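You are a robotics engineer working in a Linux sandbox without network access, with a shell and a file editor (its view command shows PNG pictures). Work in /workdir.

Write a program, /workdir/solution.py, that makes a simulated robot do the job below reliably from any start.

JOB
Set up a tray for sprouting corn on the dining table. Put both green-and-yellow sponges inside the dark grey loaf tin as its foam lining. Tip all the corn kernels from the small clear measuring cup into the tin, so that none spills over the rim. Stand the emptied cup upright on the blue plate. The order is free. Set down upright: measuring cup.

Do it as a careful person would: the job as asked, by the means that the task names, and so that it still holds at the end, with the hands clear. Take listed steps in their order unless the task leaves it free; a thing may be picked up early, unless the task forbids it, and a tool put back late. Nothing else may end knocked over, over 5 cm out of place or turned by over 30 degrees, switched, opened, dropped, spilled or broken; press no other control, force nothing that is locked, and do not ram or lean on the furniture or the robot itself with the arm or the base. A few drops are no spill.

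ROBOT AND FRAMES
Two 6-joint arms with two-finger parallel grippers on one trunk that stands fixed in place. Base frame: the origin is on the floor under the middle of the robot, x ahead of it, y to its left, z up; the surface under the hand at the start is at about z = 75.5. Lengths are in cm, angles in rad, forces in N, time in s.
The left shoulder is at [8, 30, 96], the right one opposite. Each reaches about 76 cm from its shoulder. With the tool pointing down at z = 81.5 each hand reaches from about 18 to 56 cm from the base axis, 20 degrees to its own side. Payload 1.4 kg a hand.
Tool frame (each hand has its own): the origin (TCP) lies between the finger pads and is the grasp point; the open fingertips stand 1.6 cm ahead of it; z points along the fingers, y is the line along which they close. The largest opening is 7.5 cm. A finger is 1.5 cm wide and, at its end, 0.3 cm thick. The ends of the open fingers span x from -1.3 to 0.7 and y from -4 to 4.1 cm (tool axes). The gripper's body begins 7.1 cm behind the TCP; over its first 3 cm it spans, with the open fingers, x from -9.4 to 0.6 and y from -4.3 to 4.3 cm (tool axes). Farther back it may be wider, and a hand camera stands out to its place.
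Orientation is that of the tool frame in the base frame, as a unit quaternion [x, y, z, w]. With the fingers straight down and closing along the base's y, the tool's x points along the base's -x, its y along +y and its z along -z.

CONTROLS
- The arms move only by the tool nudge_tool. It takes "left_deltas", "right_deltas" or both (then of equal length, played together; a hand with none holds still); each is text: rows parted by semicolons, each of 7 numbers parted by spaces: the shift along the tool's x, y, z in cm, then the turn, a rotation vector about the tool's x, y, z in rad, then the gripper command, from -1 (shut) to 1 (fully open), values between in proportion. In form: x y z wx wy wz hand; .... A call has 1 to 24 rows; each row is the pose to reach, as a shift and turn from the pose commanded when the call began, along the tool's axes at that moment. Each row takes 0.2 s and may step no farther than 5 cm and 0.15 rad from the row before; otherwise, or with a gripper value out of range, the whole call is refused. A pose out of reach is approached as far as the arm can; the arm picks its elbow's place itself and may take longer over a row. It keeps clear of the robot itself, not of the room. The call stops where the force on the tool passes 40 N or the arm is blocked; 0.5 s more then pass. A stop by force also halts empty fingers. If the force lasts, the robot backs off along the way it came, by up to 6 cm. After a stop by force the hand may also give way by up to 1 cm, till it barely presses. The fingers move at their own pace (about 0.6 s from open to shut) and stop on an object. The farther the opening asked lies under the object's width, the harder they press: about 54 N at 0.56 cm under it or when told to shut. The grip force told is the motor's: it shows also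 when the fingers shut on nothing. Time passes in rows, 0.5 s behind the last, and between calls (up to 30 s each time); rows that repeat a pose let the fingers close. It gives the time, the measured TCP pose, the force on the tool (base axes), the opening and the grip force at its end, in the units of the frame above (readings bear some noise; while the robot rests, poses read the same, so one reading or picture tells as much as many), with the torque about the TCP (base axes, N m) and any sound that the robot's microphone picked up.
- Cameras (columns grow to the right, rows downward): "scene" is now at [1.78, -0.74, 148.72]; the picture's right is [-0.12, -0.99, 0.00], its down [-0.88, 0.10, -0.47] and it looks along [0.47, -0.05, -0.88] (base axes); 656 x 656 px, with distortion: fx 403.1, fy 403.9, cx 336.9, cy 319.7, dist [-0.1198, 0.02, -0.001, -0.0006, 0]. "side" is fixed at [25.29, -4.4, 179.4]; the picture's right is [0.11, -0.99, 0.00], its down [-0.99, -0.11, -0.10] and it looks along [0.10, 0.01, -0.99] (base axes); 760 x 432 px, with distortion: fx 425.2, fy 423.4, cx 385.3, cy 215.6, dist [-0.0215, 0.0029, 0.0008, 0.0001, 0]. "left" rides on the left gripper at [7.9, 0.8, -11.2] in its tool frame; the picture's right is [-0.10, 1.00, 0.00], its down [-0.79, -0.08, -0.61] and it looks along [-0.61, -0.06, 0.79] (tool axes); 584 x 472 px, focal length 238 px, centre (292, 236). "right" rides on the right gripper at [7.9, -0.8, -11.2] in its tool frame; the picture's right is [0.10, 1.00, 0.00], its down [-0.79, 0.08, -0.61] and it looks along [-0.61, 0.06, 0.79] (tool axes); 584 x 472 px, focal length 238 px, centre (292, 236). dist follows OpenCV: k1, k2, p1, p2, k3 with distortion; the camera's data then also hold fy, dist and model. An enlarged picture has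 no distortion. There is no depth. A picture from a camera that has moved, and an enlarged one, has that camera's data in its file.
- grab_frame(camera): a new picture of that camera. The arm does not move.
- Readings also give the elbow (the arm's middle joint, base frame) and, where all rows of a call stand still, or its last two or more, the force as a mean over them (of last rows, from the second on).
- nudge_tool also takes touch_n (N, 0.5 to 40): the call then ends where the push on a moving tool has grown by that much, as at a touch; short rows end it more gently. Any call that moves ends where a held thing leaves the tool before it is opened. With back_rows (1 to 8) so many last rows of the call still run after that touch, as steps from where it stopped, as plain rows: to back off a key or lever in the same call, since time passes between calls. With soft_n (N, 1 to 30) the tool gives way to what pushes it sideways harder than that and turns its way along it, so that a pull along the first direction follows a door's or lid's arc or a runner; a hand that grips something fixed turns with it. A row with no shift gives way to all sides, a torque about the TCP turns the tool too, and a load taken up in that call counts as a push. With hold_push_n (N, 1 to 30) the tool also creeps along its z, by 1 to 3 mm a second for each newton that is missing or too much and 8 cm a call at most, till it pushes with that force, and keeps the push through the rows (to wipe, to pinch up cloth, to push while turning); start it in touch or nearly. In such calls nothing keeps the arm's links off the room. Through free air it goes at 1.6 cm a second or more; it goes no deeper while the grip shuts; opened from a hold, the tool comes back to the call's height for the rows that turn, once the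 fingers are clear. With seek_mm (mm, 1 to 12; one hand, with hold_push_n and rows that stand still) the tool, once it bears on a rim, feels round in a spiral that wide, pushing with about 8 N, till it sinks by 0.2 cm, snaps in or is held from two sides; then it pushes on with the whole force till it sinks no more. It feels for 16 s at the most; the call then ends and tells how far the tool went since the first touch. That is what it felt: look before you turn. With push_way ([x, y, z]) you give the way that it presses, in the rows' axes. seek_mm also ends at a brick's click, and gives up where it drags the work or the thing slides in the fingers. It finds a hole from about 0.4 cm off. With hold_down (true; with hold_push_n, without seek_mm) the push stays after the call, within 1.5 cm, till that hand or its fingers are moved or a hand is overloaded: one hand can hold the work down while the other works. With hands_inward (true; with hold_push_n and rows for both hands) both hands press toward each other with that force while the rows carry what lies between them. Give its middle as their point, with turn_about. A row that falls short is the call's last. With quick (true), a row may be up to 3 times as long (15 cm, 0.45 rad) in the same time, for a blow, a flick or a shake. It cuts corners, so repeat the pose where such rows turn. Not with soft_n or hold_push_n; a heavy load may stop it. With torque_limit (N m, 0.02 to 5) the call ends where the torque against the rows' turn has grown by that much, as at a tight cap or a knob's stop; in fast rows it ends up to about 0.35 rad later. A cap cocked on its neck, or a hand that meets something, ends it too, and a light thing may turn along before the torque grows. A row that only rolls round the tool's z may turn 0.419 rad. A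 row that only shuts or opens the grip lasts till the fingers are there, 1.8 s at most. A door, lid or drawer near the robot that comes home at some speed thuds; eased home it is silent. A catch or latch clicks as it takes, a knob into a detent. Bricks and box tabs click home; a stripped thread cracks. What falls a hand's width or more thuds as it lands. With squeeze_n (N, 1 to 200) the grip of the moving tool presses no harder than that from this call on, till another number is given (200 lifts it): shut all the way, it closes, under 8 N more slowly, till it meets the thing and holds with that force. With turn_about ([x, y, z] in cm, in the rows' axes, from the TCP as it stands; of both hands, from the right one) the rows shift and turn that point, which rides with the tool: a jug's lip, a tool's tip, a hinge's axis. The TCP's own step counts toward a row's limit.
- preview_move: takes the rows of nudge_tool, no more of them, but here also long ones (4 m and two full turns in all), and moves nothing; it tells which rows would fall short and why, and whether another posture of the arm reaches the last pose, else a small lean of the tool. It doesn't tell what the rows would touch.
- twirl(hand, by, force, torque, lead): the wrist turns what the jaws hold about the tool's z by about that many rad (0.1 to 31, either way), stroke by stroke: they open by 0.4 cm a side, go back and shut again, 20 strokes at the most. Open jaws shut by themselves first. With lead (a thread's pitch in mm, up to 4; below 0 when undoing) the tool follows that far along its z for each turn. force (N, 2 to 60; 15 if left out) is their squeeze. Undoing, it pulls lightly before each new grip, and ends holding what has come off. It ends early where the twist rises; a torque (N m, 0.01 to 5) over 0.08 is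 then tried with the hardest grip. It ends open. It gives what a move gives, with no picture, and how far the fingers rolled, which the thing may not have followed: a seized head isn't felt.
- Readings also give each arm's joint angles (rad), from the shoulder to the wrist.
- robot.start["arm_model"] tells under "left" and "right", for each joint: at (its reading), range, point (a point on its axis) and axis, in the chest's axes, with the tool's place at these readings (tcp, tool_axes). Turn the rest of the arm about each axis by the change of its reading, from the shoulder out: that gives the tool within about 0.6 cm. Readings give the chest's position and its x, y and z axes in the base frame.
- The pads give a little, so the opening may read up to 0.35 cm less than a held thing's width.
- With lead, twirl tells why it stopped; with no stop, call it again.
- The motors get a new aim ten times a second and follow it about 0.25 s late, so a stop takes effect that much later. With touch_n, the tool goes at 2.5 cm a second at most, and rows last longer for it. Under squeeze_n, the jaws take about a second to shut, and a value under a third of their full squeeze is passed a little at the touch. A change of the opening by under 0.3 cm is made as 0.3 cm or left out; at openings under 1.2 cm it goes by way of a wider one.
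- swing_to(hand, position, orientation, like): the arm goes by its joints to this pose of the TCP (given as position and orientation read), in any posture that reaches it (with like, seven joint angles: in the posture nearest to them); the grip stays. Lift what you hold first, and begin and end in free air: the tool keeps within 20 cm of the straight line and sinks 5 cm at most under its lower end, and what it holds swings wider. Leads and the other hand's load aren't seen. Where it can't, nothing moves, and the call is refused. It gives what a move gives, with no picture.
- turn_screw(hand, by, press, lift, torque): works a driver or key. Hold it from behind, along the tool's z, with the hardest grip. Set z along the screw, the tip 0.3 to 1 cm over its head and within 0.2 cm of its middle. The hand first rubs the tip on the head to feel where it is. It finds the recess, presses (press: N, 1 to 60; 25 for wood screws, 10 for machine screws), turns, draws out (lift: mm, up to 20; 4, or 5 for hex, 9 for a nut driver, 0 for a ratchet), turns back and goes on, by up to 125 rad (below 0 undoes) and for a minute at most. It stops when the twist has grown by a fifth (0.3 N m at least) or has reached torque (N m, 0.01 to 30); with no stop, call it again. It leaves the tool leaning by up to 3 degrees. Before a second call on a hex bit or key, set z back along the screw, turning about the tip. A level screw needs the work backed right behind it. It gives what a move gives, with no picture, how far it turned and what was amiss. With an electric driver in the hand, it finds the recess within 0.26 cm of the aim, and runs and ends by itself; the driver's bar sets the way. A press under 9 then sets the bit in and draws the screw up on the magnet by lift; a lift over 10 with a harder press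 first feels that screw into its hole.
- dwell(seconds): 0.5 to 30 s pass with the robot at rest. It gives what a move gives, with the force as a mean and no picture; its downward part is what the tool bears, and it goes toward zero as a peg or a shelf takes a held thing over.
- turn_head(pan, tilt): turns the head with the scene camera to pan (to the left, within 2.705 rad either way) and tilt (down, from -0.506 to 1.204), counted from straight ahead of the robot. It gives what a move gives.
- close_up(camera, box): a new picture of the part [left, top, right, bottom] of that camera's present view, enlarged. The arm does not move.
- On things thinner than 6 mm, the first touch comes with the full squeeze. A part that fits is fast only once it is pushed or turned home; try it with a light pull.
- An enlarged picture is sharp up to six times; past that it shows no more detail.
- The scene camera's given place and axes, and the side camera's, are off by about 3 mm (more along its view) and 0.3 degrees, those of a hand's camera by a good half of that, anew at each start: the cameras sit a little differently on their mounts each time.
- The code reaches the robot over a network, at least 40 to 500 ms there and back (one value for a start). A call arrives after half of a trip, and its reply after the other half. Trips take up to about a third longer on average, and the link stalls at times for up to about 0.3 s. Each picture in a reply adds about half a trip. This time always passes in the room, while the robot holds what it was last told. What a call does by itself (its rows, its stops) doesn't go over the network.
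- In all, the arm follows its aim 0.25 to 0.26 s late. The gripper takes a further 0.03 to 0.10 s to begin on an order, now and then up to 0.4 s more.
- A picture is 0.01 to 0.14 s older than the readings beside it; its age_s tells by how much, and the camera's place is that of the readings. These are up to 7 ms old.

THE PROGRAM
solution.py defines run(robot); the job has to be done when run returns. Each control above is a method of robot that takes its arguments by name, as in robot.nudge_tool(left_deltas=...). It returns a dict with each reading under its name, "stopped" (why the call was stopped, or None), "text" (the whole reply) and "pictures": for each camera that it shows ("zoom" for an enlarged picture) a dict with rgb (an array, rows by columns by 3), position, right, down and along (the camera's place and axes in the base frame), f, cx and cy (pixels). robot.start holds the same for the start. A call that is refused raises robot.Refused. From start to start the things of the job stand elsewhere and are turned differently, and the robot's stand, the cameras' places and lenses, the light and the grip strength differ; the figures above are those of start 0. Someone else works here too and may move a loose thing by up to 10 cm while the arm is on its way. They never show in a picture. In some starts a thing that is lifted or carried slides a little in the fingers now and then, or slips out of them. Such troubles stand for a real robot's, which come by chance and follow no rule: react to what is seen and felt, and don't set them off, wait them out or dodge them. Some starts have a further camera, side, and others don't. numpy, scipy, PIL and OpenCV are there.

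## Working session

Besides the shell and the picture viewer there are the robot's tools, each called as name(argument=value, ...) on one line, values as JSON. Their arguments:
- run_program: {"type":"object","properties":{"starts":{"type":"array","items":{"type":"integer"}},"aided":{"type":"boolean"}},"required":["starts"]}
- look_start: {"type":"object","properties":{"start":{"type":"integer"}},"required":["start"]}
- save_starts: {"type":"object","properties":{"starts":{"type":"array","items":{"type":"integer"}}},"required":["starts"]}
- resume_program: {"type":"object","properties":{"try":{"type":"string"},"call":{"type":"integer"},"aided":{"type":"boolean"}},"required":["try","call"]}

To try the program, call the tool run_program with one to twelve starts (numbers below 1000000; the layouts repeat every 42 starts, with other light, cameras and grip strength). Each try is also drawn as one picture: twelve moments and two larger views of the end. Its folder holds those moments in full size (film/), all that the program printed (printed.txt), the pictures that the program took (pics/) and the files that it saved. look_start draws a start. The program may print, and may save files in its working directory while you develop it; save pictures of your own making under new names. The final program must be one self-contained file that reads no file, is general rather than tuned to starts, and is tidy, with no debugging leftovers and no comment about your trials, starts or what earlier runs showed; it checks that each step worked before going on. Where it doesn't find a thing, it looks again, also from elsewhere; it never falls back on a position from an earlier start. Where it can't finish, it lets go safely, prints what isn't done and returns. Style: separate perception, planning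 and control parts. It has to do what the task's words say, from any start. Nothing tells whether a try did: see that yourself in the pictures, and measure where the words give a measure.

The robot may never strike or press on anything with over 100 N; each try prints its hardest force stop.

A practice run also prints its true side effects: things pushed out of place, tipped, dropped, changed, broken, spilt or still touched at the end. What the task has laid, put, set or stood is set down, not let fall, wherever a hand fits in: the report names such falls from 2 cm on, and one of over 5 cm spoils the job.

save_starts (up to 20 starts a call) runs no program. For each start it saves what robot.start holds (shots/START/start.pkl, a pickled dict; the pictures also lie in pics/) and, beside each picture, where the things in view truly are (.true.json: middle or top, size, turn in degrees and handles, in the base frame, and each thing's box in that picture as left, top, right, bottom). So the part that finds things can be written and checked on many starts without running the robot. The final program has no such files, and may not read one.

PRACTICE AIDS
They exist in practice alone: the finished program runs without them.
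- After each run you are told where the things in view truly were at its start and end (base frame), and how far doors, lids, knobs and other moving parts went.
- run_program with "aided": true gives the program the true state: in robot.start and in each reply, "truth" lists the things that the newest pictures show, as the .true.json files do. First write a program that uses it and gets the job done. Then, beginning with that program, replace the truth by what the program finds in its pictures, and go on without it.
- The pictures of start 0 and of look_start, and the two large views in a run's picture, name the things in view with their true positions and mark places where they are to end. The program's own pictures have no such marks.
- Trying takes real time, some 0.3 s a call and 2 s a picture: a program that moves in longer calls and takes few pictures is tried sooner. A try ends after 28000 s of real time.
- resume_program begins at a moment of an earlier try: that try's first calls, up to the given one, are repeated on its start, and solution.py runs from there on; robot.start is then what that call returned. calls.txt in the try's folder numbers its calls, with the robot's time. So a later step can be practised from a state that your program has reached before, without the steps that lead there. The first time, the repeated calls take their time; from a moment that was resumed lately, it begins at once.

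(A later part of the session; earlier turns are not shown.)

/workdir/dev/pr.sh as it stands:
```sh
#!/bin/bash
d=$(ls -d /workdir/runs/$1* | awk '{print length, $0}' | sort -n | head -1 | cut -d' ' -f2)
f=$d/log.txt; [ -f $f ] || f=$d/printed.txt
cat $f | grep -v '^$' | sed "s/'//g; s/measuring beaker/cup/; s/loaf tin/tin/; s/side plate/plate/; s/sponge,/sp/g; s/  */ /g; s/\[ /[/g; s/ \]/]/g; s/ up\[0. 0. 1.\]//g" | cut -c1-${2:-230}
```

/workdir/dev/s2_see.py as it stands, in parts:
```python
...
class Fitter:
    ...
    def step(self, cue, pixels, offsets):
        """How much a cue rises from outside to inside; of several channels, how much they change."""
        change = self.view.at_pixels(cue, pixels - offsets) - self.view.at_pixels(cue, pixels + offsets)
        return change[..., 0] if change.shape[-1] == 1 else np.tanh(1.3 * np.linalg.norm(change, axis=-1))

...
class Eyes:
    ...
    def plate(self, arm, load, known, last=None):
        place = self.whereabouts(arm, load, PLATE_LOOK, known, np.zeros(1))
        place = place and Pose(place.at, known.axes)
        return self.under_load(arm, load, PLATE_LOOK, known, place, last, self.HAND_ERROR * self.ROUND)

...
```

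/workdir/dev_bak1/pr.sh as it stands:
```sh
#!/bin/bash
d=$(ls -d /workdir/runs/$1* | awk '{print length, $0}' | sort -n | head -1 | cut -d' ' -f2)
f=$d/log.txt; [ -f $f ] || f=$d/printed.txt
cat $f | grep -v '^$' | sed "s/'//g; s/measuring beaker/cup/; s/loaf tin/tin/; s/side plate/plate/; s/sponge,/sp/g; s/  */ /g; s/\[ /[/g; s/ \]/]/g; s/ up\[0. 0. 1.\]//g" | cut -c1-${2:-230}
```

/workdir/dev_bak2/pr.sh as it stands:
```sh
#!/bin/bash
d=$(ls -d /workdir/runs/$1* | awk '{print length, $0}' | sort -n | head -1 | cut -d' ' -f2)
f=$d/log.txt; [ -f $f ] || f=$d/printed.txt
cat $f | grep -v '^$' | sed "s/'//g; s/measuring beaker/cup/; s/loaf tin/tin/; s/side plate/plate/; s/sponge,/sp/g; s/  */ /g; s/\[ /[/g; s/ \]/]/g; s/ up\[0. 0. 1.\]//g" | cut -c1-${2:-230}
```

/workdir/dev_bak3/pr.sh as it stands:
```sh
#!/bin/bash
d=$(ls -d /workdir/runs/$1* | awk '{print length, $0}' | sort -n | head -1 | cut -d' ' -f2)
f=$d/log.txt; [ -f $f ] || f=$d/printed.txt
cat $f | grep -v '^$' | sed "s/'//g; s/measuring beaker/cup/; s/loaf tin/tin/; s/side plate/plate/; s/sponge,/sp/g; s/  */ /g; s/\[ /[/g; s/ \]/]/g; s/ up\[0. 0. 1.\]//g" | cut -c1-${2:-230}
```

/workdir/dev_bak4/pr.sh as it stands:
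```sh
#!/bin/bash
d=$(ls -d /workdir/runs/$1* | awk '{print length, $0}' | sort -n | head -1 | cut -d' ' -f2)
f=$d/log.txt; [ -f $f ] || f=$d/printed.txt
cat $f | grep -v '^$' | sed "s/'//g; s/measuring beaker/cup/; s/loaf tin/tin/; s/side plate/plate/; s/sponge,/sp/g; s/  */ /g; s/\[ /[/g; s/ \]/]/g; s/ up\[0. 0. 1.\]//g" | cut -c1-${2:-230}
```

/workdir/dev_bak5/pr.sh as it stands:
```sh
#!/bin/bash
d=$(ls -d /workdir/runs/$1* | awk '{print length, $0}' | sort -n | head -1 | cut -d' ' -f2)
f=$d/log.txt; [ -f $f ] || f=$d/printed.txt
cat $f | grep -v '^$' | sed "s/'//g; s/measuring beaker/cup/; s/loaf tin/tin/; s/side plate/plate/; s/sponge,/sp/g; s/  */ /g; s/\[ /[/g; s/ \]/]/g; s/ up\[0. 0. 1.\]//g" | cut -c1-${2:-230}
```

```bash
cd /workdir/dev; ./pr.sh 046_start279 400 | awk '/^== take_sponge/{n++} n==2' | sed 's/(tin[^)]*)//g; s/(cup[^)]*)//g; s/(plate[^)]*)//g; s/, ,//g' | cut -c1-170 | head -36
```

```text
== take_sponge ([66.29 16.94 77.1] yaw22, [66.29 16.94 78.26] yaw-158 up[0.66 0.26 -0.71])
 t110.8 left n1 at[27.57 44.81 132.93] off[0.1 0.12 -0.16] [0.2 0.2 -0.3] F[0.6 0.5 -3.1] w7.49 gf0.0 room0.52
 t115.4 left n20 at[66.06 16.86 85.21] off[-0.23 -0.08 0.45] [0. 0.1 -0.2] F[-4.4 -0.1 1.8] w7.49 gf0.1 room0.50
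 shot 45 left sponge [(sp [54.1, -11.0, 78.1], 79.8, -46) (sp [67.5, 17.4, 77.1], 78.7, -158) ]
 -> sponge (0.1s) seen [67.42 17.99 75.86] yaw22 up[0.08 0.02 1.] upright [68.16 18.18 76.02] shift [1.87 1.24 -1.08] moved False
 t119.3 left n15 at[68.11 18.09 79.6] off[-0.05 -0.23 0.1] [0.1 0.2 0.] F[7.4 -2.9 0.8] w7.49 gf0.0 room0.07
 shot 46 left sponge [(sp [54.1, -11.0, 78.1], 79.8, -46) (sp [67.5, 17.4, 77.1], 78.7, -158) ]
 -> sponge (0.1s) seen [68.45 17.91 75.77] yaw21 up[0.08 0.02 1.] upright [68.74 17.99 75.8] shift [2.45 1.05 -1.3] moved False
Traceback (most recent call last):
 File "solution.py", line 2003, in f
 r = f0(self, *a, **k)
 File "solution.py", line 1808, in take_sponge
 self.straddle(arm, sp grip)
 ~~~~~~~~~~~~~^^^^^^^^^^^^^^^^^^^
 File "solution.py", line 1801, in straddle
 raise Setback("the fingers did not get round a sponge")
<run_path>.Setback: the fingers did not get round a sponge
Setback: the fingers did not get round a sponge.
== let_go ()
 t122.9 left n13 at[65.67 18.65 84.44] off[-0.48 0.18 -1.66] [0.4 1.6 -0.2] F[-6.8 2.8 -4.1] w7.49 gf0.0 room0.22
 t127.8 left n21 at[27.64 44.86 133.07] off[0.17 0.17 -0.02] [0. -0.3 0.4] F[2. -2.1 -1.5] w7.49 gf0.0 room0.52
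 shot 47 scene survey [(sp [54.1, -11.0, 78.1], 79.8, -46) (sp [67.4, 17.5, 77.1], 78.7, 19) ]
 shot 48 zoom survey 
 shot 49 zoom survey 
 shot 50 zoom survey 
 -> survey (0.7s) tin [56.59 -8.03 75.5] yaw43 | plate [30.29 -14.99 75.5] yaw0 | cup [50.54 -27.07 75.5] yaw-0 corn True | sp [66.14 17.08 77.1] yaw20 | sp [53.56 -11.3 
```

run_program(starts=[252,259,261,263,265,266,299,276,277,280,272,292], aided=true)

```text
start 252: the program ran to its end; ended at 312 s after 164 calls; force stops 0; side effects: none; picture: runs/047_start252/film.png
truly, at the start (base frame, cm): sponge middle [41.9, 4.7, 77.1]; loaf tin middle [57.3, -4.9, 79.0], turned -135.0 degrees; sponge middle [73.5, 9.7, 77.1]; measuring beaker middle [49.4, -22.0, 79.3], turned 39.0 degrees; side plate middle [29.1, -14.3, 76.6], turned 34.0 degrees; salt shaker middle [59.3, -32.0, 81.5], turned -135.0 degrees; pepper shaker middle [62.9, -35.6, 81.5], turned -135.0 degrees; serving turntable middle [68.6, -26.2, 77.7], turned to -0.0 degrees (shut 0.0, open 360.0)
truly, at the end (base frame, cm): sponge middle [54.1, -8.2, 78.1]; loaf tin middle [57.3, -5.0, 79.0], turned -135.0 degrees; sponge middle [60.2, -2.0, 78.1]; measuring beaker middle [29.4, -13.9, 79.8], turned 55.0 degrees; side plate middle [29.1, -14.3, 76.6], turned 34.0 degrees
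truly, parts that move: serving turntable turns from 0 (shut) to 360 (open) degrees: -0 at the start, -0 to -0 on the way, -0 at the end
take lay release slide slide take lay release take_cup pour stand_cup

start 259: the program ran to its end; ended at 263 s after 145 calls; force stops 0; side effects: none; picture: runs/047_start259/film.png
truly, at the start (base frame, cm): sponge middle [28.4, 29.1, 77.1]; loaf tin middle [44.0, 37.0, 79.0], turned -90.0 degrees; sponge middle [53.0, 58.4, 77.1]; measuring beaker middle [53.6, 17.8, 79.3], turned -24.0 degrees; side plate middle [32.0, 11.0, 76.6], turned -90.0 degrees; salt shaker middle [64.5, 19.3, 81.5], turned -90.0 degrees; serving turntable middle [67.0, 30.0, 77.7], turned to -0.0 degrees (shut 0.0, open 360.0); pepper shaker middle [69.7, 19.3, 81.5], turned -90.0 degrees; juice glass middle [55.0, 70.0, 80.0], turned -90.0 degrees
truly, at the end (base frame, cm): sponge middle [44.0, 41.3, 78.1]; loaf tin middle [44.0, 37.0, 79.0], turned -90.0 degrees; sponge middle [44.0, 32.6, 78.1]; measuring beaker middle [32.9, 11.3, 79.8], turned -38.0 degrees; side plate middle [32.0, 11.0, 76.6], turned -90.0 degrees
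truly, parts that move: serving turntable turns from 0 (shut) to 360 (open) degrees: -0 at the start, -0 to -0 on the way, -0 at the end
take lay release slide take lay release take_cup pour stand_cup

start 261: the program ran to its end; ended at 203 s after 144 calls; force stops 0; side effects: none; picture: runs/047_start261/film.png
truly, at the start (base frame, cm): sponge middle [31.4, 32.7, 77.1]; loaf tin middle [49.0, 37.0, 79.0], turned -90.0 degrees; sponge middle [60.6, 59.5, 77.1]; measuring beaker middle [53.4, 19.4, 79.3], turned 12.0 degrees; side plate middle [36.3, 10.0, 76.6], turned 69.0 degrees; salt shaker middle [69.5, 19.3, 81.5], turned -90.0 degrees; serving turntable middle [72.0, 30.0, 77.7], turned to -0.0 degrees (shut 0.0, open 360.0); pepper shaker middle [74.7, 19.3, 81.5], turned -90.0 degrees
truly, at the end (base frame, cm): sponge middle [49.0, 42.0, 77.9]; loaf tin middle [49.0, 37.0, 79.0], turned -90.0 degrees; sponge middle [49.0, 33.3, 78.1]; measuring beaker middle [36.9, 10.2, 79.8], turned 18.0 degrees; side plate middle [36.3, 10.0, 76.6], turned 69.0 degrees
truly, parts that move: serving turntable turns from 0 (shut) to 360 (open) degrees: -0 at the start, -0 to -0 on the way, -0 at the end
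take lay release slide take lay release take_cup pour stand_cup

start 263: the program ran to its end; ended at 184 s after 130 calls; force stops 0; side effects: none; picture: runs/047_start263/film.png
truly, at the start (base frame, cm): sponge middle [26.5, 44.6, 77.1]; loaf tin middle [44.0, 42.0, 79.0], turned -90.0 degrees; sponge middle [47.6, 62.4, 77.1]; measuring beaker middle [50.9, 23.2, 79.3], turned 131.0 degrees; side plate middle [30.1, 15.3, 76.6], turned 176.0 degrees; salt shaker middle [64.5, 24.3, 81.5], turned -90.0 degrees; serving turntable middle [67.0, 35.0, 77.7], turned to -0.0 degrees (shut 0.0, open 360.0); pepper shaker middle [69.7, 24.3, 81.5], turned -90.0 degrees
truly, at the end (base frame, cm): sponge middle [44.0, 46.7, 77.9]; loaf tin middle [44.0, 42.0, 79.0], turned -90.0 degrees; sponge middle [44.0, 38.0, 78.1]; measuring beaker middle [30.2, 15.1, 79.8], turned 1.0 degrees; side plate middle [30.1, 15.3, 76.6], turned 175.0 degrees
truly, parts that move: serving turntable turns from 0 (shut) to 360 (open) degrees: -0 at the start, -0 to -0 on the way, -0 at the end
take lay release take lay release take_cup pour stand_cup

start 265: the program ran to its end; ended at 244 s after 140 calls; force stops 0; side effects: none; picture: runs/047_start265/film.png
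truly, at the start (base frame, cm): sponge middle [30.6, 40.3, 77.1]; loaf tin middle [44.0, 37.0, 79.0], turned -90.0 degrees; sponge middle [53.7, 59.7, 77.1]; measuring beaker middle [48.9, 18.5, 79.3], turned 136.0 degrees; side plate middle [31.2, 9.8, 76.6], turned 78.0 degrees; salt shaker middle [64.5, 19.3, 81.5], turned -90.0 degrees; serving turntable middle [67.0, 30.0, 77.7], turned to -0.0 degrees (shut 0.0, open 360.0); pepper shaker middle [69.7, 19.3, 81.5], turned -90.0 degrees; juice glass middle [55.0, 70.0, 80.0], turned -90.0 degrees
truly, at the end (base frame, cm): sponge middle [44.0, 41.8, 78.1]; loaf tin middle [44.0, 37.0, 79.0], turned -90.0 degrees; sponge middle [44.0, 33.2, 78.1]; measuring beaker middle [31.6, 9.6, 79.8], turned 45.0 degrees; side plate middle [31.2, 9.8, 76.6], turned 78.0 degrees
truly, parts that move: serving turntable turns from 0 (shut) to 360 (open) degrees: -0 at the start, -0 to -0 on the way, -0 at the end
take lay release slide take lay release take_cup pour stand_cup

start 266: the program ran to its end; ended at 171 s after 132 calls; force stops 0; side effects: none; picture: runs/047_start266/film.png
truly, at the start (base frame, cm): sponge middle [26.9, 33.2, 77.1]; loaf tin middle [46.3, 44.1, 79.0], turned -87.0 degrees; sponge middle [48.8, 64.7, 77.1]; measuring beaker middle [49.7, 23.1, 79.3], turned -84.0 degrees; side plate middle [31.8, 14.7, 76.6], turned 13.0 degrees; salt shaker middle [64.5, 24.3, 81.5], turned -90.0 degrees; serving turntable middle [67.0, 35.0, 77.7], turned to -0.0 degrees (shut 0.0, open 360.0); pepper shaker middle [69.7, 24.3, 81.5], turned -90.0 degrees
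truly, at the end (base frame, cm): sponge middle [46.1, 48.8, 78.1]; loaf tin middle [46.3, 44.1, 79.0], turned -87.0 degrees; sponge middle [46.5, 40.1, 78.1]; measuring beaker middle [32.0, 14.5, 79.8], turned -146.0 degrees; side plate middle [31.8, 14.7, 76.6], turned 13.0 degrees
truly, parts that move: serving turntable turns from 0 (shut) to 360 (open) degrees: -0 at the start, -0 to -0 on the way, -0 at the end
take lay release take lay release take_cup !! the cup is not where it was. let_go take_cup pour stand_cup

start 299: the program ran to its end; ended at 271 s after 182 calls; force stops 0; side effects: none; picture: runs/047_start299/film.png
truly, at the start (base frame, cm): sponge middle [58.4, -7.2, 77.1]; loaf tin middle [57.0, -24.0, 79.0], turned -180.0 degrees; sponge middle [77.5, -29.1, 77.1]; measuring beaker middle [40.4, -27.7, 79.3], turned 94.0 degrees; side plate middle [31.0, -12.0, 76.6], turned -180.0 degrees; salt shaker middle [39.3, -44.5, 81.5], turned 180.0 degrees; pepper shaker middle [39.3, -49.7, 81.5], turned 180.0 degrees; serving turntable middle [50.0, -47.0, 77.7], turned to -0.0 degrees (shut 0.0, open 360.0)
truly, at the end (base frame, cm): sponge middle [52.0, -23.9, 78.1]; loaf tin middle [57.0, -24.0, 79.0], turned -180.0 degrees; sponge middle [60.7, -24.0, 77.5]; measuring beaker middle [31.1, -11.4, 79.8], turned 156.0 degrees; side plate middle [31.0, -12.0, 76.6], turned 180.0 degrees
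truly, parts that move: serving turntable turns from 0 (shut) to 360 (open) degrees: -0 at the start, -0 to -0 on the way, -0 at the end
slide take lay release slide slide take lay release take_cup pour stand_cup

start 276: the program ran to its end; ended at 271 s after 171 calls; force stops 0; side effects: none; picture: runs/047_start276/film.png
truly, at the start (base frame, cm): sponge middle [60.2, -8.9, 77.1]; loaf tin middle [57.0, -24.0, 79.0], turned -180.0 degrees; sponge middle [79.1, -32.9, 77.1]; measuring beaker middle [38.9, -31.6, 79.3], turned 127.0 degrees; side plate middle [30.6, -10.2, 76.6], turned 174.0 degrees; salt shaker middle [39.3, -44.5, 81.5], turned 180.0 degrees; pepper shaker middle [39.3, -49.7, 81.5], turned 180.0 degrees; serving turntable middle [50.0, -47.0, 77.7], turned to -0.0 degrees (shut 0.0, open 360.0)
truly, at the end (base frame, cm): sponge middle [60.3, -24.0, 78.0]; loaf tin middle [57.0, -24.0, 79.0], turned 180.0 degrees; sponge middle [52.8, -24.1, 78.1]; measuring beaker middle [30.5, -11.4, 79.8], turned 127.0 degrees; side plate middle [30.6, -10.2, 76.6], turned 174.0 degrees
truly, parts that move: serving turntable turns from 0 (shut) to 360 (open) degrees: -0 at the start, -0 to -0 on the way, -0 at the end
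take lay release slide slide take lay release take_cup pour stand_cup

start 277: the program ran to its end; ended at 259 s after 183 calls; force stops 0; side effects: none; picture: runs/047_start277/film.png
truly, at the start (base frame, cm): sponge middle [58.3, -6.2, 77.1]; loaf tin middle [57.0, -24.0, 79.0], turned -180.0 degrees; sponge middle [76.1, -36.6, 77.1]; measuring beaker middle [39.0, -33.8, 79.3], turned -32.0 degrees; side plate middle [31.0, -12.0, 76.6], turned -180.0 degrees; salt shaker middle [39.3, -44.5, 81.5], turned 180.0 degrees; pepper shaker middle [39.3, -49.7, 81.5], turned 180.0 degrees; serving turntable middle [50.0, -47.0, 77.7], turned to -0.0 degrees (shut 0.0, open 360.0)
truly, at the end (base frame, cm): sponge middle [51.7, -24.0, 78.0]; loaf tin middle [57.0, -24.0, 79.0], turned -180.0 degrees; sponge middle [60.7, -24.0, 77.5]; measuring beaker middle [31.0, -12.0, 79.8], turned -23.0 degrees; side plate middle [31.0, -12.0, 76.6], turned -180.0 degrees
truly, parts that move: serving turntable turns from 0 (shut) to 360 (open) degrees: -0 at the start, -0 to -0 on the way, -0 at the end
slide take lay release slide slide take lay release take_cup pour stand_cup

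start 280: the program ran to its end; ended at 270 s after 184 calls; force stops 3, the hardest at 40 N; side effects: none; picture: runs/047_start280/film.png
truly, at the start (base frame, cm): sponge middle [42.5, 5.2, 77.1]; loaf tin middle [57.3, -4.9, 79.0], turned -135.0 degrees; sponge middle [73.8, 5.5, 77.1]; measuring beaker middle [45.7, -20.0, 79.3], turned 75.0 degrees; side plate middle [30.4, -14.8, 76.6], turned -135.0 degrees; salt shaker middle [59.3, -32.0, 81.5], turned -135.0 degrees; pepper shaker middle [62.9, -35.6, 81.5], turned -135.0 degrees; serving turntable middle [68.6, -26.2, 77.7], turned to -0.0 degrees (shut 0.0, open 360.0)
truly, at the end (base frame, cm): sponge middle [54.2, -8.0, 78.1]; loaf tin middle [57.3, -4.8, 79.0], turned -135.0 degrees; sponge middle [61.0, -1.2, 78.1]; measuring beaker middle [30.0, -14.8, 79.8], turned 89.0 degrees; side plate middle [30.4, -14.8, 76.6], turned -135.0 degrees
truly, parts that move: serving turntable turns from 0 (shut) to 360 (open) degrees: -0 at the start, -0 to -0 on the way, -0 at the end
take lay release slide !! a sponge is not where it was. let_go slide !! the left arm was stopped: stopped in row 12 (left hand): the force on the tool passed its limit at 40 N (the readings are from after the stop); the commanded pose is now the measured one. let_go slide take lay release take_cup pour stand_cup

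start 272: the program ran to its end; ended at 351 s after 208 calls; force stops 1, the hardest at 40 N; side effects: none; picture: runs/047_start272/film.png
truly, at the start (base frame, cm): sponge middle [28.3, 37.2, 77.1]; loaf tin middle [44.0, 37.0, 79.0], turned -90.0 degrees; sponge middle [55.9, 61.3, 77.1]; measuring beaker middle [51.6, 18.3, 79.3], turned 73.0 degrees; side plate middle [32.7, 10.4, 76.6], turned 174.0 degrees; salt shaker middle [64.5, 19.3, 81.5], turned -90.0 degrees; serving turntable middle [67.0, 30.0, 77.7], turned to -0.0 degrees (shut 0.0, open 360.0); pepper shaker middle [69.7, 19.3, 81.5], turned -90.0 degrees; juice glass middle [55.0, 70.0, 80.0], turned -90.0 degrees
truly, at the end (base frame, cm): sponge middle [29.8, 37.9, 77.1]; loaf tin middle [46.1, 35.3, 79.0], turned -89.0 degrees; sponge middle [55.9, 61.3, 77.1]; measuring beaker middle [33.7, 9.4, 79.8], turned -60.0 degrees; side plate middle [32.7, 10.4, 76.6], turned 175.0 degrees
truly, parts that move: serving turntable turns from 0 (shut) to 360 (open) degrees: -0 at the start, -0 to -0 on the way, -0 at the end
slide take !! the fingers did not get round a sponge. let_go take !! a sponge is not where it was. let_go take !! a sponge is not where it was. let_go take !! a sponge is not where it was. let_go take !! a sponge is not where it was. let_go take !! a sponge is not where it was. let_go take !! a sponge is not where it was. let_go take !! a sponge is not where it was. let_go take !! a sponge is not where it was. let_go take !! a sponge is not where it was. let_go take !! a sponge is not where it was. let_go take !! a sponge is not where it was. let_go take !! a sponge is not where it was. let_go take_cup !! the left arm was stopped: stopped in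 row 19 (left hand): the force on the tool passed its limit at 40 N (the readings are from after the stop); the commanded pose is now the measured one. let_go take_cup pour stand_cup Not done: a sponge is not in the tin.

start 292: the program ran to its end; ended at 313 s after 204 calls; force stops 0; side effects: none; picture: runs/047_start292/film.png
truly, at the start (base frame, cm): sponge middle [45.1, -1.8, 77.1]; loaf tin middle [60.8, -8.5, 79.0], turned -135.0 degrees; sponge middle [77.6, 3.6, 77.1]; measuring beaker middle [48.2, -21.1, 79.3], turned -19.0 degrees; side plate middle [31.8, -16.4, 76.6], turned 41.0 degrees; salt shaker middle [62.8, -35.5, 81.5], turned -135.0 degrees; pepper shaker middle [66.5, -39.1, 81.5], turned -135.0 degrees; serving turntable middle [72.1, -29.7, 77.7], turned to -0.0 degrees (shut 0.0, open 360.0)
truly, at the end (base frame, cm): sponge middle [57.8, -11.5, 78.1]; loaf tin middle [60.9, -8.5, 79.0], turned -136.0 degrees; sponge middle [63.6, -5.8, 78.3]; measuring beaker middle [31.1, -16.9, 79.8], turned -26.0 degrees; side plate middle [31.8, -16.4, 76.6], turned 41.0 degrees
truly, parts that move: serving turntable turns from 0 (shut) to 360 (open) degrees: -0 at the start, -0 to -0 on the way, -0 at the end
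take lay release slide topple slide slide slide take lay release take_cup pour stand_cup
```

```bash
cd /workdir/dev; cat > cl.sh <<'E'
#!/bin/bash
./pr.sh $1 400 | grep -v "^ File\|^ r = f0\|~~~\|\^\^\^\|Traceback\| zoom \|run_path\|^ raise\|^ expect\|^ step()" | sed 's/(plate[^)]*)//g; s/, ,//g' | cut -c1-${2:-190}
E
chmod +x cl.sh; ./cl.sh 047_start272 | head -64
```

```text
 shot 0 scene start [(sp [28.3, 37.2, 77.1], 78.7, -161), (tin, [44.0, 37.0, 79.0], 0, -90.0), (sp [55.9, 61.3, 77.1], 78.7, -11), (cup, [51.6, 18.3, 79.3], 0, 73.0), ]
 shot 1 left start [(sp [28.3, 37.2, 77.1], 78.7, -161), (tin, [44.0, 37.0, 79.0], 0, -90.0), (sp [55.9, 61.3, 77.1], 78.7, -11), (cup, [51.6, 18.3, 79.3], 0, 73.0), ]
 shot 2 right start [(sp [28.3, 37.2, 77.1], 78.7, -161), (tin, [44.0, 37.0, 79.0], 0, -90.0), (sp [55.9, 61.3, 77.1], 78.7, -11), (cup, [51.6, 18.3, 79.3], 0, 73.0), ]
 t5.3 left n18 at[27.53 44.65 132.66] off[0.08 -0.02 -0.41] [-0.6 0.7 -0.1] F[1.6 -2.2 -2.9] w7.5 gf0.1 room0.52
 t9.4 right n17 at[27.65 -44.74 132.57] off[0.2 -0.05 -0.5] [0.5 1.1 -0.2] F[0.1 1.4 -3.] w7.5 gf0.0 room0.52
 shot 3 scene survey [(sp [28.3, 37.2, 77.1], 78.7, -161), (tin, [44.0, 37.0, 79.0], 0, -90.0), (sp [55.9, 61.3, 77.1], 78.7, -11), (cup, [51.6, 18.3, 79.3], 0, 73.0), ]
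 -> survey (1.3s) tin [44.15 37.1 75.5] yaw90 | plate [32.66 10.21 75.5] yaw-0 | cup [51.79 18.28 75.5] yaw-0 corn True | sp [55.94 61.5 77.1] yaw169 | sp [28.18 37.2 77.1] yaw19
== slide_sponge ([28.18 37.2 77.1] yaw19, Slide above=True from [26.29 35.94 80.2] to [30.28 38.61 80.2] end [31.51 39.43 77.1] yaw19)
 t15.3 left n1 at[27.49 44.69 132.91] off[0.04 0.02 -0.16] [-0.4 0.4 -0.2] F[0.6 0.5 0.7] w0.0 gf33.0 room0.52
 t19.9 left n19 at[26.29 36.15 86.5] off[-0. 0.21 0.3] [0.4 -0.4 0.2] F[0.2 0.5 2.6] w0.0 gf33.3 room0.44
 shot 7 left sponge [(sp [28.3, 37.2, 77.1], 78.7, -161), (tin, [44.0, 37.0, 79.0], 0, -90.0), (sp [55.9, 61.3, 77.1], 78.7, -11), (cup, [51.6, 18.3, 79.3], 0, 73.0), ]
 -> sponge (0.1s) seen [28.12 37.66 77.8] yaw17 up[-0.03 -0.02 1.] upright [27.9 37.51 77.73] shift [-0.29 0.31 0.63] moved False
 t22.2 left n6 at[26.08 36.17 82.18] off[0.11 0.09 0.15] [0.2 -0.1 0.] F[-0.1 -1.1 1.9] w0.0 gf33.8 room0.32
 shot 8 left sponge [(sp [28.3, 37.2, 77.1], 78.7, -161), (tin, [44.0, 37.0, 79.0], 0, -90.0), (sp [55.9, 61.3, 77.1], 78.7, -11), (cup, [51.6, 18.3, 79.3], 0, 73.0), ]
 -> sponge (0.1s) seen [27.85 37.66 77.7] yaw17 up[-0.03 -0.02 1.] upright [27.72 37.58 77.62] shift [-0.46 0.38 0.52] moved False
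 t24.4 left n5 at[26.21 36.28 79.75] off[0.52 -0. 0.48] [-0.3 -1.1 -0.2] F[-2.1 -0.9 5.3] w0.0 gf33.0 room0.26
 shot 9 left sponge [(sp [28.4, 37.1, 77.1], 78.8, 19), (tin, [44.0, 37.0, 79.0], 0, -90.0), (sp [55.9, 61.3, 77.1], 78.7, -11), (cup, [51.6, 18.3, 79.3], 0, 73.0), ]
 -> sponge (0.1s) seen [27.83 37.65 77.61] yaw18 up[-0.02 -0.02 1.] upright [27.8 37.6 77.56] shift [-0.39 0.4 0.46] moved False
 t26.9 left n7 at[27.59 36.85 79.2] off[-2.14 -2.03 -0.07] [-5.2 3.8 -0.6] F[-8.5 -4. 8.6] w0.0 gf33.0 room0.44
 t28.9 left n6 at[27.4 36.65 85.35] off[-0.19 -0.2 -0.35] [-0.2 0.6 -0.1] F[-0.3 2.6 -3.3] w0.0 gf33.7 room0.55
 t33.5 left n19 at[27.7 44.91 132.86] off[0.25 0.24 -0.21] [-0.6 -0. -0.1] F[1.5 -0.3 3.3] w0.0 gf32.9 room0.52
 shot 10 scene survey [(sp [29.8, 37.9, 77.1], 78.7, -161), (tin, [44.0, 37.0, 79.0], 0, -90.0), (sp [55.9, 61.3, 77.1], 78.7, -11), (cup, [51.6, 18.3, 79.3], 0, 73.0), ]
 -> survey (1.1s) tin [44.16 37.11 75.5] yaw90 | plate [32.66 10.21 75.5] yaw-1 | cup [51.79 18.27 75.5] yaw-0 corn True | sp [55.94 61.51 77.1] yaw169 | sp [29.76 37.93 77.1] yaw18
== take_sponge ([29.76 37.93 77.1] yaw18, [31.67 38.53 78.39] yaw-162 up[0.48 0.15 -0.87])
 t38.3 left n1 at[27.61 44.81 132.96] off[0.16 0.14 -0.11] [-0.3 0.1 -0.2] F[-0.4 -0.1 -2.6] w7.5 gf0.1 room0.52
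 t42.0 left n15 at[31.98 38.66 85.24] off[0.31 0.13 0.35] [0.1 -0.6 0.] F[1.2 -0.1 2.3] w7.5 gf0.1 room0.49
 shot 14 left sponge [(sp [29.8, 37.9, 77.1], 78.7, -161), (tin, [44.0, 37.0, 79.0], 0, -90.0), (sp [55.9, 61.3, 77.1], 78.7, -11), (cup, [51.6, 18.3, 79.3], 0, 73.0), ]
 -> sponge (0.1s) seen [29.72 38.57 77.78] yaw17 up[-0.03 -0.01 1.] upright [29.49 38.49 77.86] shift [-0.28 0.57 0.76] moved False
 t44.1 left n5 at[31.35 38.91 81.82] off[0.26 -0.03 0.23] [0.2 -0.1 -0.] F[0.3 -0.7 2.2] w7.5 gf0.0 room0.39
 shot 15 left sponge [(sp [29.8, 37.9, 77.1], 78.7, -161), (tin, [44.0, 37.0, 79.0], 0, -90.0), (sp [55.9, 61.3, 77.1], 78.7, -11), (cup, [51.6, 18.3, 79.3], 0, 73.0), ]
 -> sponge (0.1s) seen [29.58 38.66 77.63] yaw17 up[-0.05 -0.02 1.] upright [29.39 38.6 77.72] shift [-0.37 0.67 0.62] moved False
 TEXT left hand out of reach, approached as far as the arm can: row 3 (row 3: the arm would meet the robots body; short by 0.5 cm and 0.0 rad) / left joints allow a turn about the tools z of
 t46.0 left n4 at[31.28 39.07 80.93] off[0.23 -0.14 0.96] [-0.1 0.2 -0.] F[2.5 -1.1 1.6] w7.5 gf0.1 room0.33
 shot 16 left sponge [(sp [29.8, 37.9, 77.1], 78.7, -161), (tin, [44.0, 37.0, 79.0], 0, -90.0), (sp [55.9, 61.3, 77.1], 78.7, -11), (cup, [51.6, 18.3, 79.3], 0, 73.0), ]
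 -> sponge (0.1s) seen [29.55 38.67 77.6] yaw17 up[-0.05 -0.02 1.] upright [29.38 38.6 77.7] shift [-0.38 0.67 0.6] moved False
 TEXT left hand out of reach, approached as far as the arm can: row 2 (row 2: the arm would meet the robots body; short by 0.9 cm and 0.0 rad) / left joints allow a turn about the tools z of
 t47.5 left n4 at[31.27 39.07 80.92] off[0.2 -0.25 2.89] [-0.6 1. 0.1] F[0.7 -0.4 1.2] w7.5 gf0.0 room0.30
 shot 17 left sponge [(sp [29.8, 37.9, 77.1], 78.7, -161), (tin, [44.0, 37.0, 79.0], 0, -90.0), (sp [55.9, 61.3, 77.1], 78.7, -11), (cup, [51.6, 18.3, 79.3], 0, 73.0), ]
 -> sponge (0.1s) seen [29.55 38.66 77.6] yaw17 up[-0.05 -0.02 1.] upright [29.38 38.59 77.7] shift [-0.38 0.66 0.6] moved False
 TEXT left hand out of reach, approached as far as the arm can: row 2 (row 2: the arm would meet the robots body; short by 0.7 cm and 0.017 rad) / left joints allow a turn about the tools z 
 t49.1 left n4 at[31.26 39.07 80.91] off[0.17 -0.34 4.42] [-1.2 1.8 0.3] F[0.9 -0.6 1.9] w7.5 gf0.0 room0.27
 shot 18 left sponge [(sp [29.8, 37.9, 77.1], 78.7, -161), (tin, [44.0, 37.0, 79.0], 0, -90.0), (sp [55.9, 61.3, 77.1], 78.7, -11), (cup, [51.6, 18.3, 79.3], 0, 73.0), ]
 -> sponge (0.1s) seen [29.56 38.66 77.6] yaw17 up[-0.05 -0.02 1.] upright [29.39 38.59 77.71] shift [-0.37 0.66 0.61] moved False
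 t50.9 left n3 at[31.25 39.07 80.91] off[0.11 -0.43 4.42] [-1.9 2.6 0.4] F[1. -0.3 2.] w7.5 gf0.0 room0.25
 shot 19 left sponge [(sp [29.8, 37.9, 77.1], 78.7, -161), (tin, [44.0, 37.0, 79.0], 0, -90.0), (sp [55.9, 61.3, 77.1], 78.7, -11), (cup, [51.6, 18.3, 79.3], 0, 73.0), ]
 -> sponge (0.1s) seen [29.55 38.66 77.6] yaw17 up[-0.05 -0.02 1.] upright [29.38 38.58 77.7] shift [-0.38 0.66 0.6] moved False
 t52.6 left n3 at[31.24 39.07 80.9] off[0.05 -0.53 4.41] [-2.5 3.4 0.5] F[0.4 -0.3 2.2] w7.5 gf0.1 room0.24
 shot 20 left sponge [(sp [29.8, 37.9, 77.1], 78.7, -161), (tin, [44.0, 37.0, 79.0], 0, -90.0), (sp [55.9, 61.3, 77.1], 78.7, -11), (cup, [51.6, 18.3, 79.3], 0, 73.0), ]
 -> sponge (0.1s) seen [29.56 38.66 77.6] yaw17 up[-0.05 -0.02 1.] upright [29.39 38.58 77.71] shift [-0.38 0.66 0.61] moved False
 t54.4 left n3 at[31.23 39.07 80.89] off[-0.02 -0.61 4.4] [-3.2 4.3 0.7] F[0.5 -0.8 1.9] w7.5 gf0.0 room0.23
 shot 21 left sponge [(sp [29.8, 37.9, 77.1], 78.7, -161), (tin, [44.0, 37.0, 79.0], 0, -90.0), (sp [55.9, 61.3, 77.1], 78.7, -11), (cup, [51.6, 18.3, 79.3], 0, 73.0), ]
 -> sponge (0.1s) seen [29.55 38.65 77.6] yaw17 up[-0.05 -0.02 1.] upright [29.38 38.57 77.7] shift [-0.38 0.65 0.6] moved False
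 t56.2 left n3 at[31.21 39.09 80.88] off[-0.11 -0.67 4.39] [-3.9 5.1 0.9] F[-0.3 -1.2 2.] w7.5 gf0.1 room0.21
 shot 22 left sponge [(sp [29.8, 37.9, 77.1], 78.7, -161), (tin, [44.0, 37.0, 79.0], 0, -90.0), (sp [55.9, 61.3, 77.1], 78.7, -11), (cup, [51.6, 18.3, 79.3], 0, 73.0), ]
 -> sponge (0.1s) seen [29.55 38.65 77.61] yaw17 up[-0.05 -0.02 1.] upright [29.38 38.57 77.71] shift [-0.39 0.65 0.61] moved False
 self.straddle(arm, sp grip)
Setback: the fingers did not get round a sponge.
== let_go ()
 t59.2 left n9 at[31.84 39.09 91.2] off[0.63 0. 3.82] [-3.9 5.8 0.6] F[1.2 -0.6 -3.3] w7.5 gf0.1 room0.51
 t62.7 left n14 at[32.35 47.74 137.04] off[4.9 3.07 3.97] [-3.7 5.3 0.2] F[0.5 -2.3 -1.7] w7.5 gf0.1 room0.52
 shot 23 scene survey [(sp [29.8, 37.9, 77.1], 78.7, -161), (tin, [44.0, 37.0, 79.0], 0, -90.0), (sp [55.9, 61.3, 77.1], 78.7, -11), (cup, [51.6, 18.3, 79.3], 0, 73.0), ]
 -> survey (1.1s) tin [44.15 37.1 75.5] yaw90 | plate [32.66 10.21 75.5] yaw0 | cup [51.79 18.28 75.5] yaw-0 corn True | sp [55.93 61.5 77.1] yaw169 | sp [29.77 37.93 77.1] yaw17
== take_sponge ([29.77 37.93 77.1] yaw17, [31.68 38.53 78.39] yaw-163 up[0.48 0.15 -0.87])
 TEXT left hand out of reach, approached as far as the arm can: row 1 (row 1: the arm cant take that pose from this posture; short by 0.7 cm and 0.017 rad) / left joints allow a turn about t
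```

```bash
cd /workdir/dev; grep -l "out of reach, appr" ../runs/0[2-4]*/log.txt ../runs/0[2-4]*/printed.txt 2>/dev/null | tr '\n' ' '; echo; grep -h "out of reach, appr" ../runs/0[2-4]*/log.txt ../runs/0[2-4]*/printed.txt | sed 's/ \/ .*//' | sed 's/[0-9.]\+/N/g' | sort | uniq -c | sort -rn | head -12; ./cl.sh 047_start280 | awk '/^== slide/{n++} n>=1 && n<=2' | sed 's/(tin[^)]*)//g; s/(cup[^)]*)//g; s/, ,//g' | cut -c1-200
```

```text
../runs/047_start272/log.txt ../runs/047_start292/log.txt ../runs/021_start17/printed.txt 
      7    TEXT left hand out of reach, approached as far as the arm can: row N (row N: joint N at its end (N is at the shoulder); short by N cm and N rad)
      3    TEXT left hand out of reach, approached as far as the arm can: row N (row N: the arm would meet the robot's body; short by N cm and N rad)
      2    TEXT left hand out of reach, approached as far as the arm can: row N (row N: the arm can't take that pose from this posture; short by N cm and N rad)
      1      left hand out of reach, approached as far as the arm can: row N (row N: the arm is stretched; short by N cm and N rad)
== slide_sponge ([73.15 5.52 77.1] yaw149, Slide above=True from [72.59 5.24 79.72] to [65.15 13.06 79.72] end [66.26 12.77 77.1] yaw149)
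 t59.6 left n1 at[27.33 44.77 133.16] off[-0.14 0.1 0.09] [0.3 -0.1 -0.3] F[0.4 -1.5 -2.5] w0.0 gf45.3 room0.52
 t65.0 left n33 at[67.71 6.9 106.85] off[-0.28 0.24 -0.43] [0.3 0.6 0.1] F[-10.6 2.7 -6.] w0.0 gf45.5 room0.38
 t67.4 left n9 at[72.88 5.03 87.01] off[0.29 -0.21 1.29] [-0.5 -1.8 0.1] F[-16.2 4.6 1.3] w0.0 gf45.8 room0.15
 shot 28 left sponge [(sp [54.2, -8.1, 78.1], 79.8, 135) (sp [73.9, 5.5, 77.1], 78.7, 149) ]
 -> sponge (0.5s) None
 seen = in_place(self.eyes.sponge(arm, sp last) or last, "a sponge")
Setback: a sponge is not where it was.
== let_go ()
 TEXT left joints allow a turn about the tools z of: [0.175, -0.524] / stops so far: 1, the hardest at 40 N / stopped in row 5 (left hand): the force on the tool passed its limit at 40 N (th
 t69.4 left n12 at[71.41 5.51 84.62] off[0. 0. 0.] [0. 0. 0.] F[1.7 -0.9 -2.5] w0.0 gf0.1 room0.17
 t74.9 left n32 at[37.54 31.55 134.27] off[-1.18 0.3 1.16] [-0.9 -2.8 -0.4] F[0.7 -2.4 5.4] w0.0 gf0.1 room0.56
 t77.1 left n8 at[26.49 44.89 133.51] off[-0.98 0.22 0.44] [-0.5 -2.6 -0.7] F[0.7 -0.6 1.8] w0.0 gf0.0 room0.52
 shot 29 scene survey [(sp [54.2, -8.1, 78.1], 79.8, 135) (sp [74.0, 5.5, 77.1], 78.7, 149) ]
 -> survey (0.8s) tin [56.95 -4.92 75.5] yaw45 | plate [30.21 -14.65 75.5] yaw0 | cup [45.53 -19.81 75.5] yaw0 corn True | sp [73.31 5.47 77.1] yaw149 | sp [54.16 -8.05 77.74] yaw135 up[0. -
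== slide_sponge ([73.31 5.47 77.1] yaw149, Slide above=True from [72.06 5.6 79.72] to [66.9 15.09 79.72] end [68.53 14.25 77.1] yaw149)
 t89.9 left n30 at[68.95 6.34 102.99] off[-0.14 -0.17 0.18] [-0.2 -0.2 -0.] F[-14.2 3.4 -3.2] w0.0 gf0.1 room0.44
 t91.9 left n6 at[72.1 5.45 86.32] off[0.04 -0.15 0.6] [-0.3 -0.6 0.2] F[2.8 -1.3 -0.9] w0.0 gf0.0 room0.27
 shot 33 left sponge [(sp [54.2, -8.1, 78.1], 79.8, 135) (sp [74.0, 5.5, 77.1], 78.7, 149) ]
 -> sponge (0.4s) seen [74.93 4.29 80.5] yaw148 up[-0.1 0.07 0.99] upright [74.33 4.68 80.19] shift [1.02 -0.79 3.09] moved False
 t94.5 left n7 at[73.23 4.84 84.9] off[0.19 -0.13 1.2] [0.1 -0.8 0.1] F[0.1 0.4 2.3] w0.0 gf0.0 room0.38
 t95.7 left n3 at[72.92 4.88 83.19] off[0.02 -0.08 0.09] [0.5 -0.4 -0.] F[-1.6 -0.3 1.5] w0.0 gf0.2 room0.41
 shot 34 left sponge [(sp [54.2, -8.1, 78.1], 79.8, 135) (sp [74.0, 5.4, 77.1], 78.7, 149) ]
 -> sponge (0.4s) seen [76.25 5.85 80.26] yaw143 up[0.03 0.03 1.] upright [76.34 5.92 80.39] shift [3.03 0.46 3.29] moved False
 TEXT left joints allow a turn about the tools z of: [0.349, -0.524] / stops so far: 2, the hardest at 40 N / stopped in row 12 (left hand): the force on the tool passed its limit at 40 N (t
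 t99.4 left n14 at[75.15 5. 84.67] off[0. 0. 0.] [0. 0. 0.] F[-3. 0.9 -4.6] w0.0 gf0.1 room0.17
 poses, afresh = self._play(rows_along(self.chain, Pose.chain([self.aim, poses]), *pace) if afresh else poses)
 try: return _play0(self, poses, **o)
Setback: the left arm was stopped: stopped in row 12 (left hand): the force on the tool passed its limit at 40 N (the readings are from after the stop); the commanded pose is now the measure
== let_go ()
 TEXT left joints allow a turn about the tools z of: [0.349, -0.524] / stops so far: 3, the hardest at 40 N / stopped in row 8 (left hand): the force on the tool passed its limit at 40 N (th
 t101.7 left n8 at[74.61 5.24 90.36] off[0. 0. 0.] [0. 0. 0.] F[12.2 -3.9 -0.6] w0.0 gf0.1 room0.15
 t107.1 left n32 at[37.26 31.26 134.46] off[-1.28 0.05 0.74] [-0.5 -2.4 -0.4] F[1.2 -1. 5.5] w0.0 gf0.2 room0.58
 t109.4 left n8 at[26.4 44.94 133.22] off[-1.07 0.27 0.15] [-0.4 -2.1 -0.3] F[-0.4 1.7 6.7] w0.0 gf0.1 room0.52
 shot 35 scene survey [(sp [54.2, -8.1, 78.1], 79.8, 135) (sp [74.5, 5.3, 77.1], 78.7, -34) ]
 -> survey (0.8s) tin [56.95 -4.92 75.5] yaw45 | plate [30.2 -14.65 75.5] yaw0 | cup [45.53 -19.81 75.5] yaw0 corn True | sp [73.76 5.36 77.1] yaw146 | sp [54.15 -8.05 77.73] yaw135 up[0. -0
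```

```bash
cd /workdir/dev; grep -B3 -A2 "out of reach, appr" ../runs/047_start292/log.txt | cut -c1-210; cat lg.py; python3 lg.py 047_start280 3 584 28,33,34; ./cl.sh 047_start280 | awk '/^== slide/{n++} n>=3' | sed 's/(tin[^)]*)//g; s/(cup[^)]*)//g; s/, ,//g' | cut -c1-200 | head -32
```

```text
 t213.8 left n3 at[64.06 -6.18 81.95] off[-0.36 -0.6   2.12] [-1.8 -1.9 -0.1] F[ 0.1 -0.8  4.2] w4.91 gf3.9 room0.51
== release_sponge ([1.24 0.   0.88] yaw180 up[-0.72  0.   -0.69])
 t214.8 left n2 at[64.06 -6.16 81.9 ] off[-0.36 -0.58  2.07] [-1.8 -1.7 -0.2] F[-1.5  0.7  3.7] w4.91 gf3.8 room0.51
   TEXT left hand out of reach, approached as far as the arm can: row 1 (row 1: the arm can't take that pose from this posture; short by 0.0 cm and 0.052 rad) / left joints allow a turn about the tool's z of: [
 t216.2 left n1 at[64.18 -6.26 82.28] off[-0.24 -0.68  2.45] [-2.1 -2.2 -0.3] F[ 3.2 -1.2  0.5] w7.02 gf0.0 room0.51
 t218.3 left n7 at[63.07 -5.99 82.77] off[-1.11  0.27 -1.31] [-1.2 -1.2  0. ] F[ 6.8 -2.3 -2.5] w7.02 gf0.1 room0.62
import sys,pickle,glob,cv2,numpy as np
from mont import mont
def log(run):
    L=pickle.load(open(sorted(glob.glob(f'/workdir/runs/{run}*'),key=len)[0]+'/log.pkl','rb'))
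    for e in L:
        if 'jpg' in e['pic']: e['pic']['rgb']=cv2.imdecode(np.frombuffer(e['pic'].pop('jpg'),np.uint8),1)
    return L
if __name__=='__main__':
    L=log(sys.argv[1]); cols=int(sys.argv[2]); size=int(sys.argv[3]); ims=[]
    for k in (map(int,sys.argv[4].split(',')) if len(sys.argv)>4 else range(len(L))):
        im=L[k]['pic']['rgb'][:,:,::-1].copy(); s=size/im.shape[1]; im=cv2.resize(im,None,fx=s,fy=s,interpolation=cv2.INTER_AREA)
        cv2.putText(im,f"{k} {L[k]['tag']}",(4,16),0,.55,(0,255,255),1); ims.append(im)
    cv2.imwrite('/tmp/a.png',mont(ims,cols))
== slide_sponge ([73.76 5.36 77.1] yaw146, Slide above=True from [72.91 6.6 79.5] to [65.79 14.72 79.5] end [67.17 12.88 77.1] yaw146)
 t118.4 left n35 at[62.84 8.1 117.16] off[-0.35 -0.24 -0.22] [0.2 0.5 0.] F[-13.6 2. -7.4] w0.0 gf0.1 room0.49
 t121.2 left n11 at[72.54 6.63 85.37] off[-0.37 0.03 -0.13] [0.1 0.6 0.1] F[-9.8 1.8 0.5] w0.0 gf0.2 room0.21
 shot 39 left sponge [(sp [54.2, -8.1, 78.1], 79.8, 135) (sp [74.5, 5.3, 77.1], 78.7, -34) ]
 -> sponge (0.5s) seen [74.96 4.94 81.6] yaw144 up[-0.13 0.06 0.99] upright [74.46 5.19 81.23] shift [0.7 -0.17 4.13] moved False
 t124.0 left n8 at[74.06 6.33 85.77] off[0.05 -0.1 0.52] [0.3 -0.4 0.1] F[-3.1 0.6 0.6] w0.0 gf0.0 room0.17
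 t125.4 left n4 at[73.37 6.5 83.25] off[-0.22 -0.05 -1.35] [0.8 1.1 0.1] F[17. -2.9 -5.6] w0.0 gf0.0 room0.22
 shot 40 left sponge [(sp [54.2, -8.1, 78.1], 79.8, 135) (sp [74.5, 5.3, 77.1], 78.7, -34) ]
 -> sponge (0.1s) seen [74.3 5.24 80.55] yaw145 up[-0.11 0.05 0.99] upright [73.99 5.37 80.4] shift [0.23 0.02 3.3] moved False
 t127.3 left n5 at[73.41 6.49 82.97] off[0.02 -0.2 0.12] [0.1 -0. 0.] F[-2.6 0.8 0.5] w0.0 gf0.1 room0.25
 shot 41 left sponge [(sp [54.2, -8.1, 78.1], 79.8, 135) (sp [74.5, 5.4, 77.1], 78.7, 146) ]
 -> sponge (0.1s) seen [74.16 5.26 80.27] yaw144 up[-0.11 0.05 0.99] upright [73.86 5.39 80.15] shift [0.1 0.03 3.05] moved False
 t129.2 left n5 at[73.38 6.58 82.66] off[0.36 -0.28 1.53] [-0.9 -2. -0.] F[1.7 -0.4 1.1] w0.0 gf0.0 room0.25
 shot 42 left sponge [(sp [54.2, -8.1, 78.1], 79.8, 135) (sp [74.5, 5.4, 77.1], 78.8, 146) ]
 -> sponge (0.1s) seen [73.99 5.34 80.2] yaw144 up[-0.1 0.05 0.99] upright [73.75 5.48 80.09] shift [-0.01 0.12 2.99] moved False
 t131.1 left n5 at[73.31 6.69 82.51] off[0.73 -0.34 2.85] [-1.2 -3.9 -0.3] F[1.1 -1.2 2.5] w0.0 gf0.0 room0.24
 shot 43 left sponge [(sp [54.2, -8.1, 78.1], 79.8, 135) (sp [74.4, 5.4, 77.1], 78.8, -34) ]
 -> sponge (0.1s) seen [74. 5.38 80.12] yaw144 up[-0.11 0.06 0.99] upright [73.74 5.51 79.99] shift [-0.02 0.16 2.89] moved False
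 t135.3 left n17 at[66.45 14.58 82.27] off[0.71 -0.8 2.06] [-1.1 -3.8 -1.] F[7.7 -2.1 -1.6] w0.0 gf0.0 room0.55
 t137.2 left n6 at[66.52 14.58 87.98] off[0.07 0. -0.79] [-0. 0.5 0.2] F[2. -1.2 -1.7] w0.0 gf0.1 room0.54
 t142.6 left n31 at[36.4 34.59 133.17] off[0.01 -0.16 0.26] [-0.1 -0.5 -0.4] F[0.2 1.6 4.5] w0.0 gf0.1 room0.62
 t144.6 left n7 at[27.66 44.75 133.04] off[0.19 0.08 -0.03] [-0.3 -0. -0.4] F[2.3 -1.1 -1.8] w0.0 gf0.0 room0.52
 shot 44 scene survey [(sp [54.2, -8.1, 78.1], 79.8, 135) (sp [68.8, 12.7, 77.1], 78.7, 148) ]
 -> survey (0.7s) tin [57.03 -4.9 75.5] yaw45 | plate [30.2 -14.64 75.5] yaw0 | cup [45.53 -19.81 75.5] yaw0 corn True | sp [68.22 12.64 77.1] yaw148 | sp [54.16 -8.06 77.73] yaw135 up[0. -0
== take_sponge ([68.22 12.64 77.1] yaw148, [68.22 12.64 78.19] yaw148 up[0.65 -0.4 -0.64])
 t147.4 left n1 at[27.51 44.71 133.04] off[0.04 0.04 -0.03] [-0.2 0.1 -0.2] F[0.2 -0.1 0.6] w7.49 gf0.2 room0.52
 t152.9 left n24 at[68.13 12.37 85.53] off[-0.09 -0.27 0.84] [-0.1 -0.7 0.1] F[-6.4 0.8 0.3] w7.49 gf0.0 room0.68
 shot 48 left sponge [(sp [54.2, -8.1, 78.1], 79.8, 135) (sp [68.8, 12.7, 77.1], 78.7, 148) ]
 -> sponge (0.2s) seen [69.6 12.12 79.64] yaw146 up[-0.11 0.06 0.99] upright [68.94 12.48 79.51] shift [0.72 -0.16 2.41] moved False
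 t155.0 left n6 at[69.07 12.59 83.] off[0.04 -0.16 0.44] [0.2 0.1 0.3] F[-0.1 0.1 0.7] w7.49 gf0.0 room0.98
 shot 49 left sponge [(sp [54.2, -8.1, 78.1], 79.8, 135) (sp [68.9, 12.7, 77.1], 78.7, -32) ]
 -> sponge (0.1s) seen [69.17 12.46 79.58] yaw146 up[-0.12 0.06 0.99] upright [68.76 12.68 79.59] shift [0.54 0.04 2.49] moved False
```

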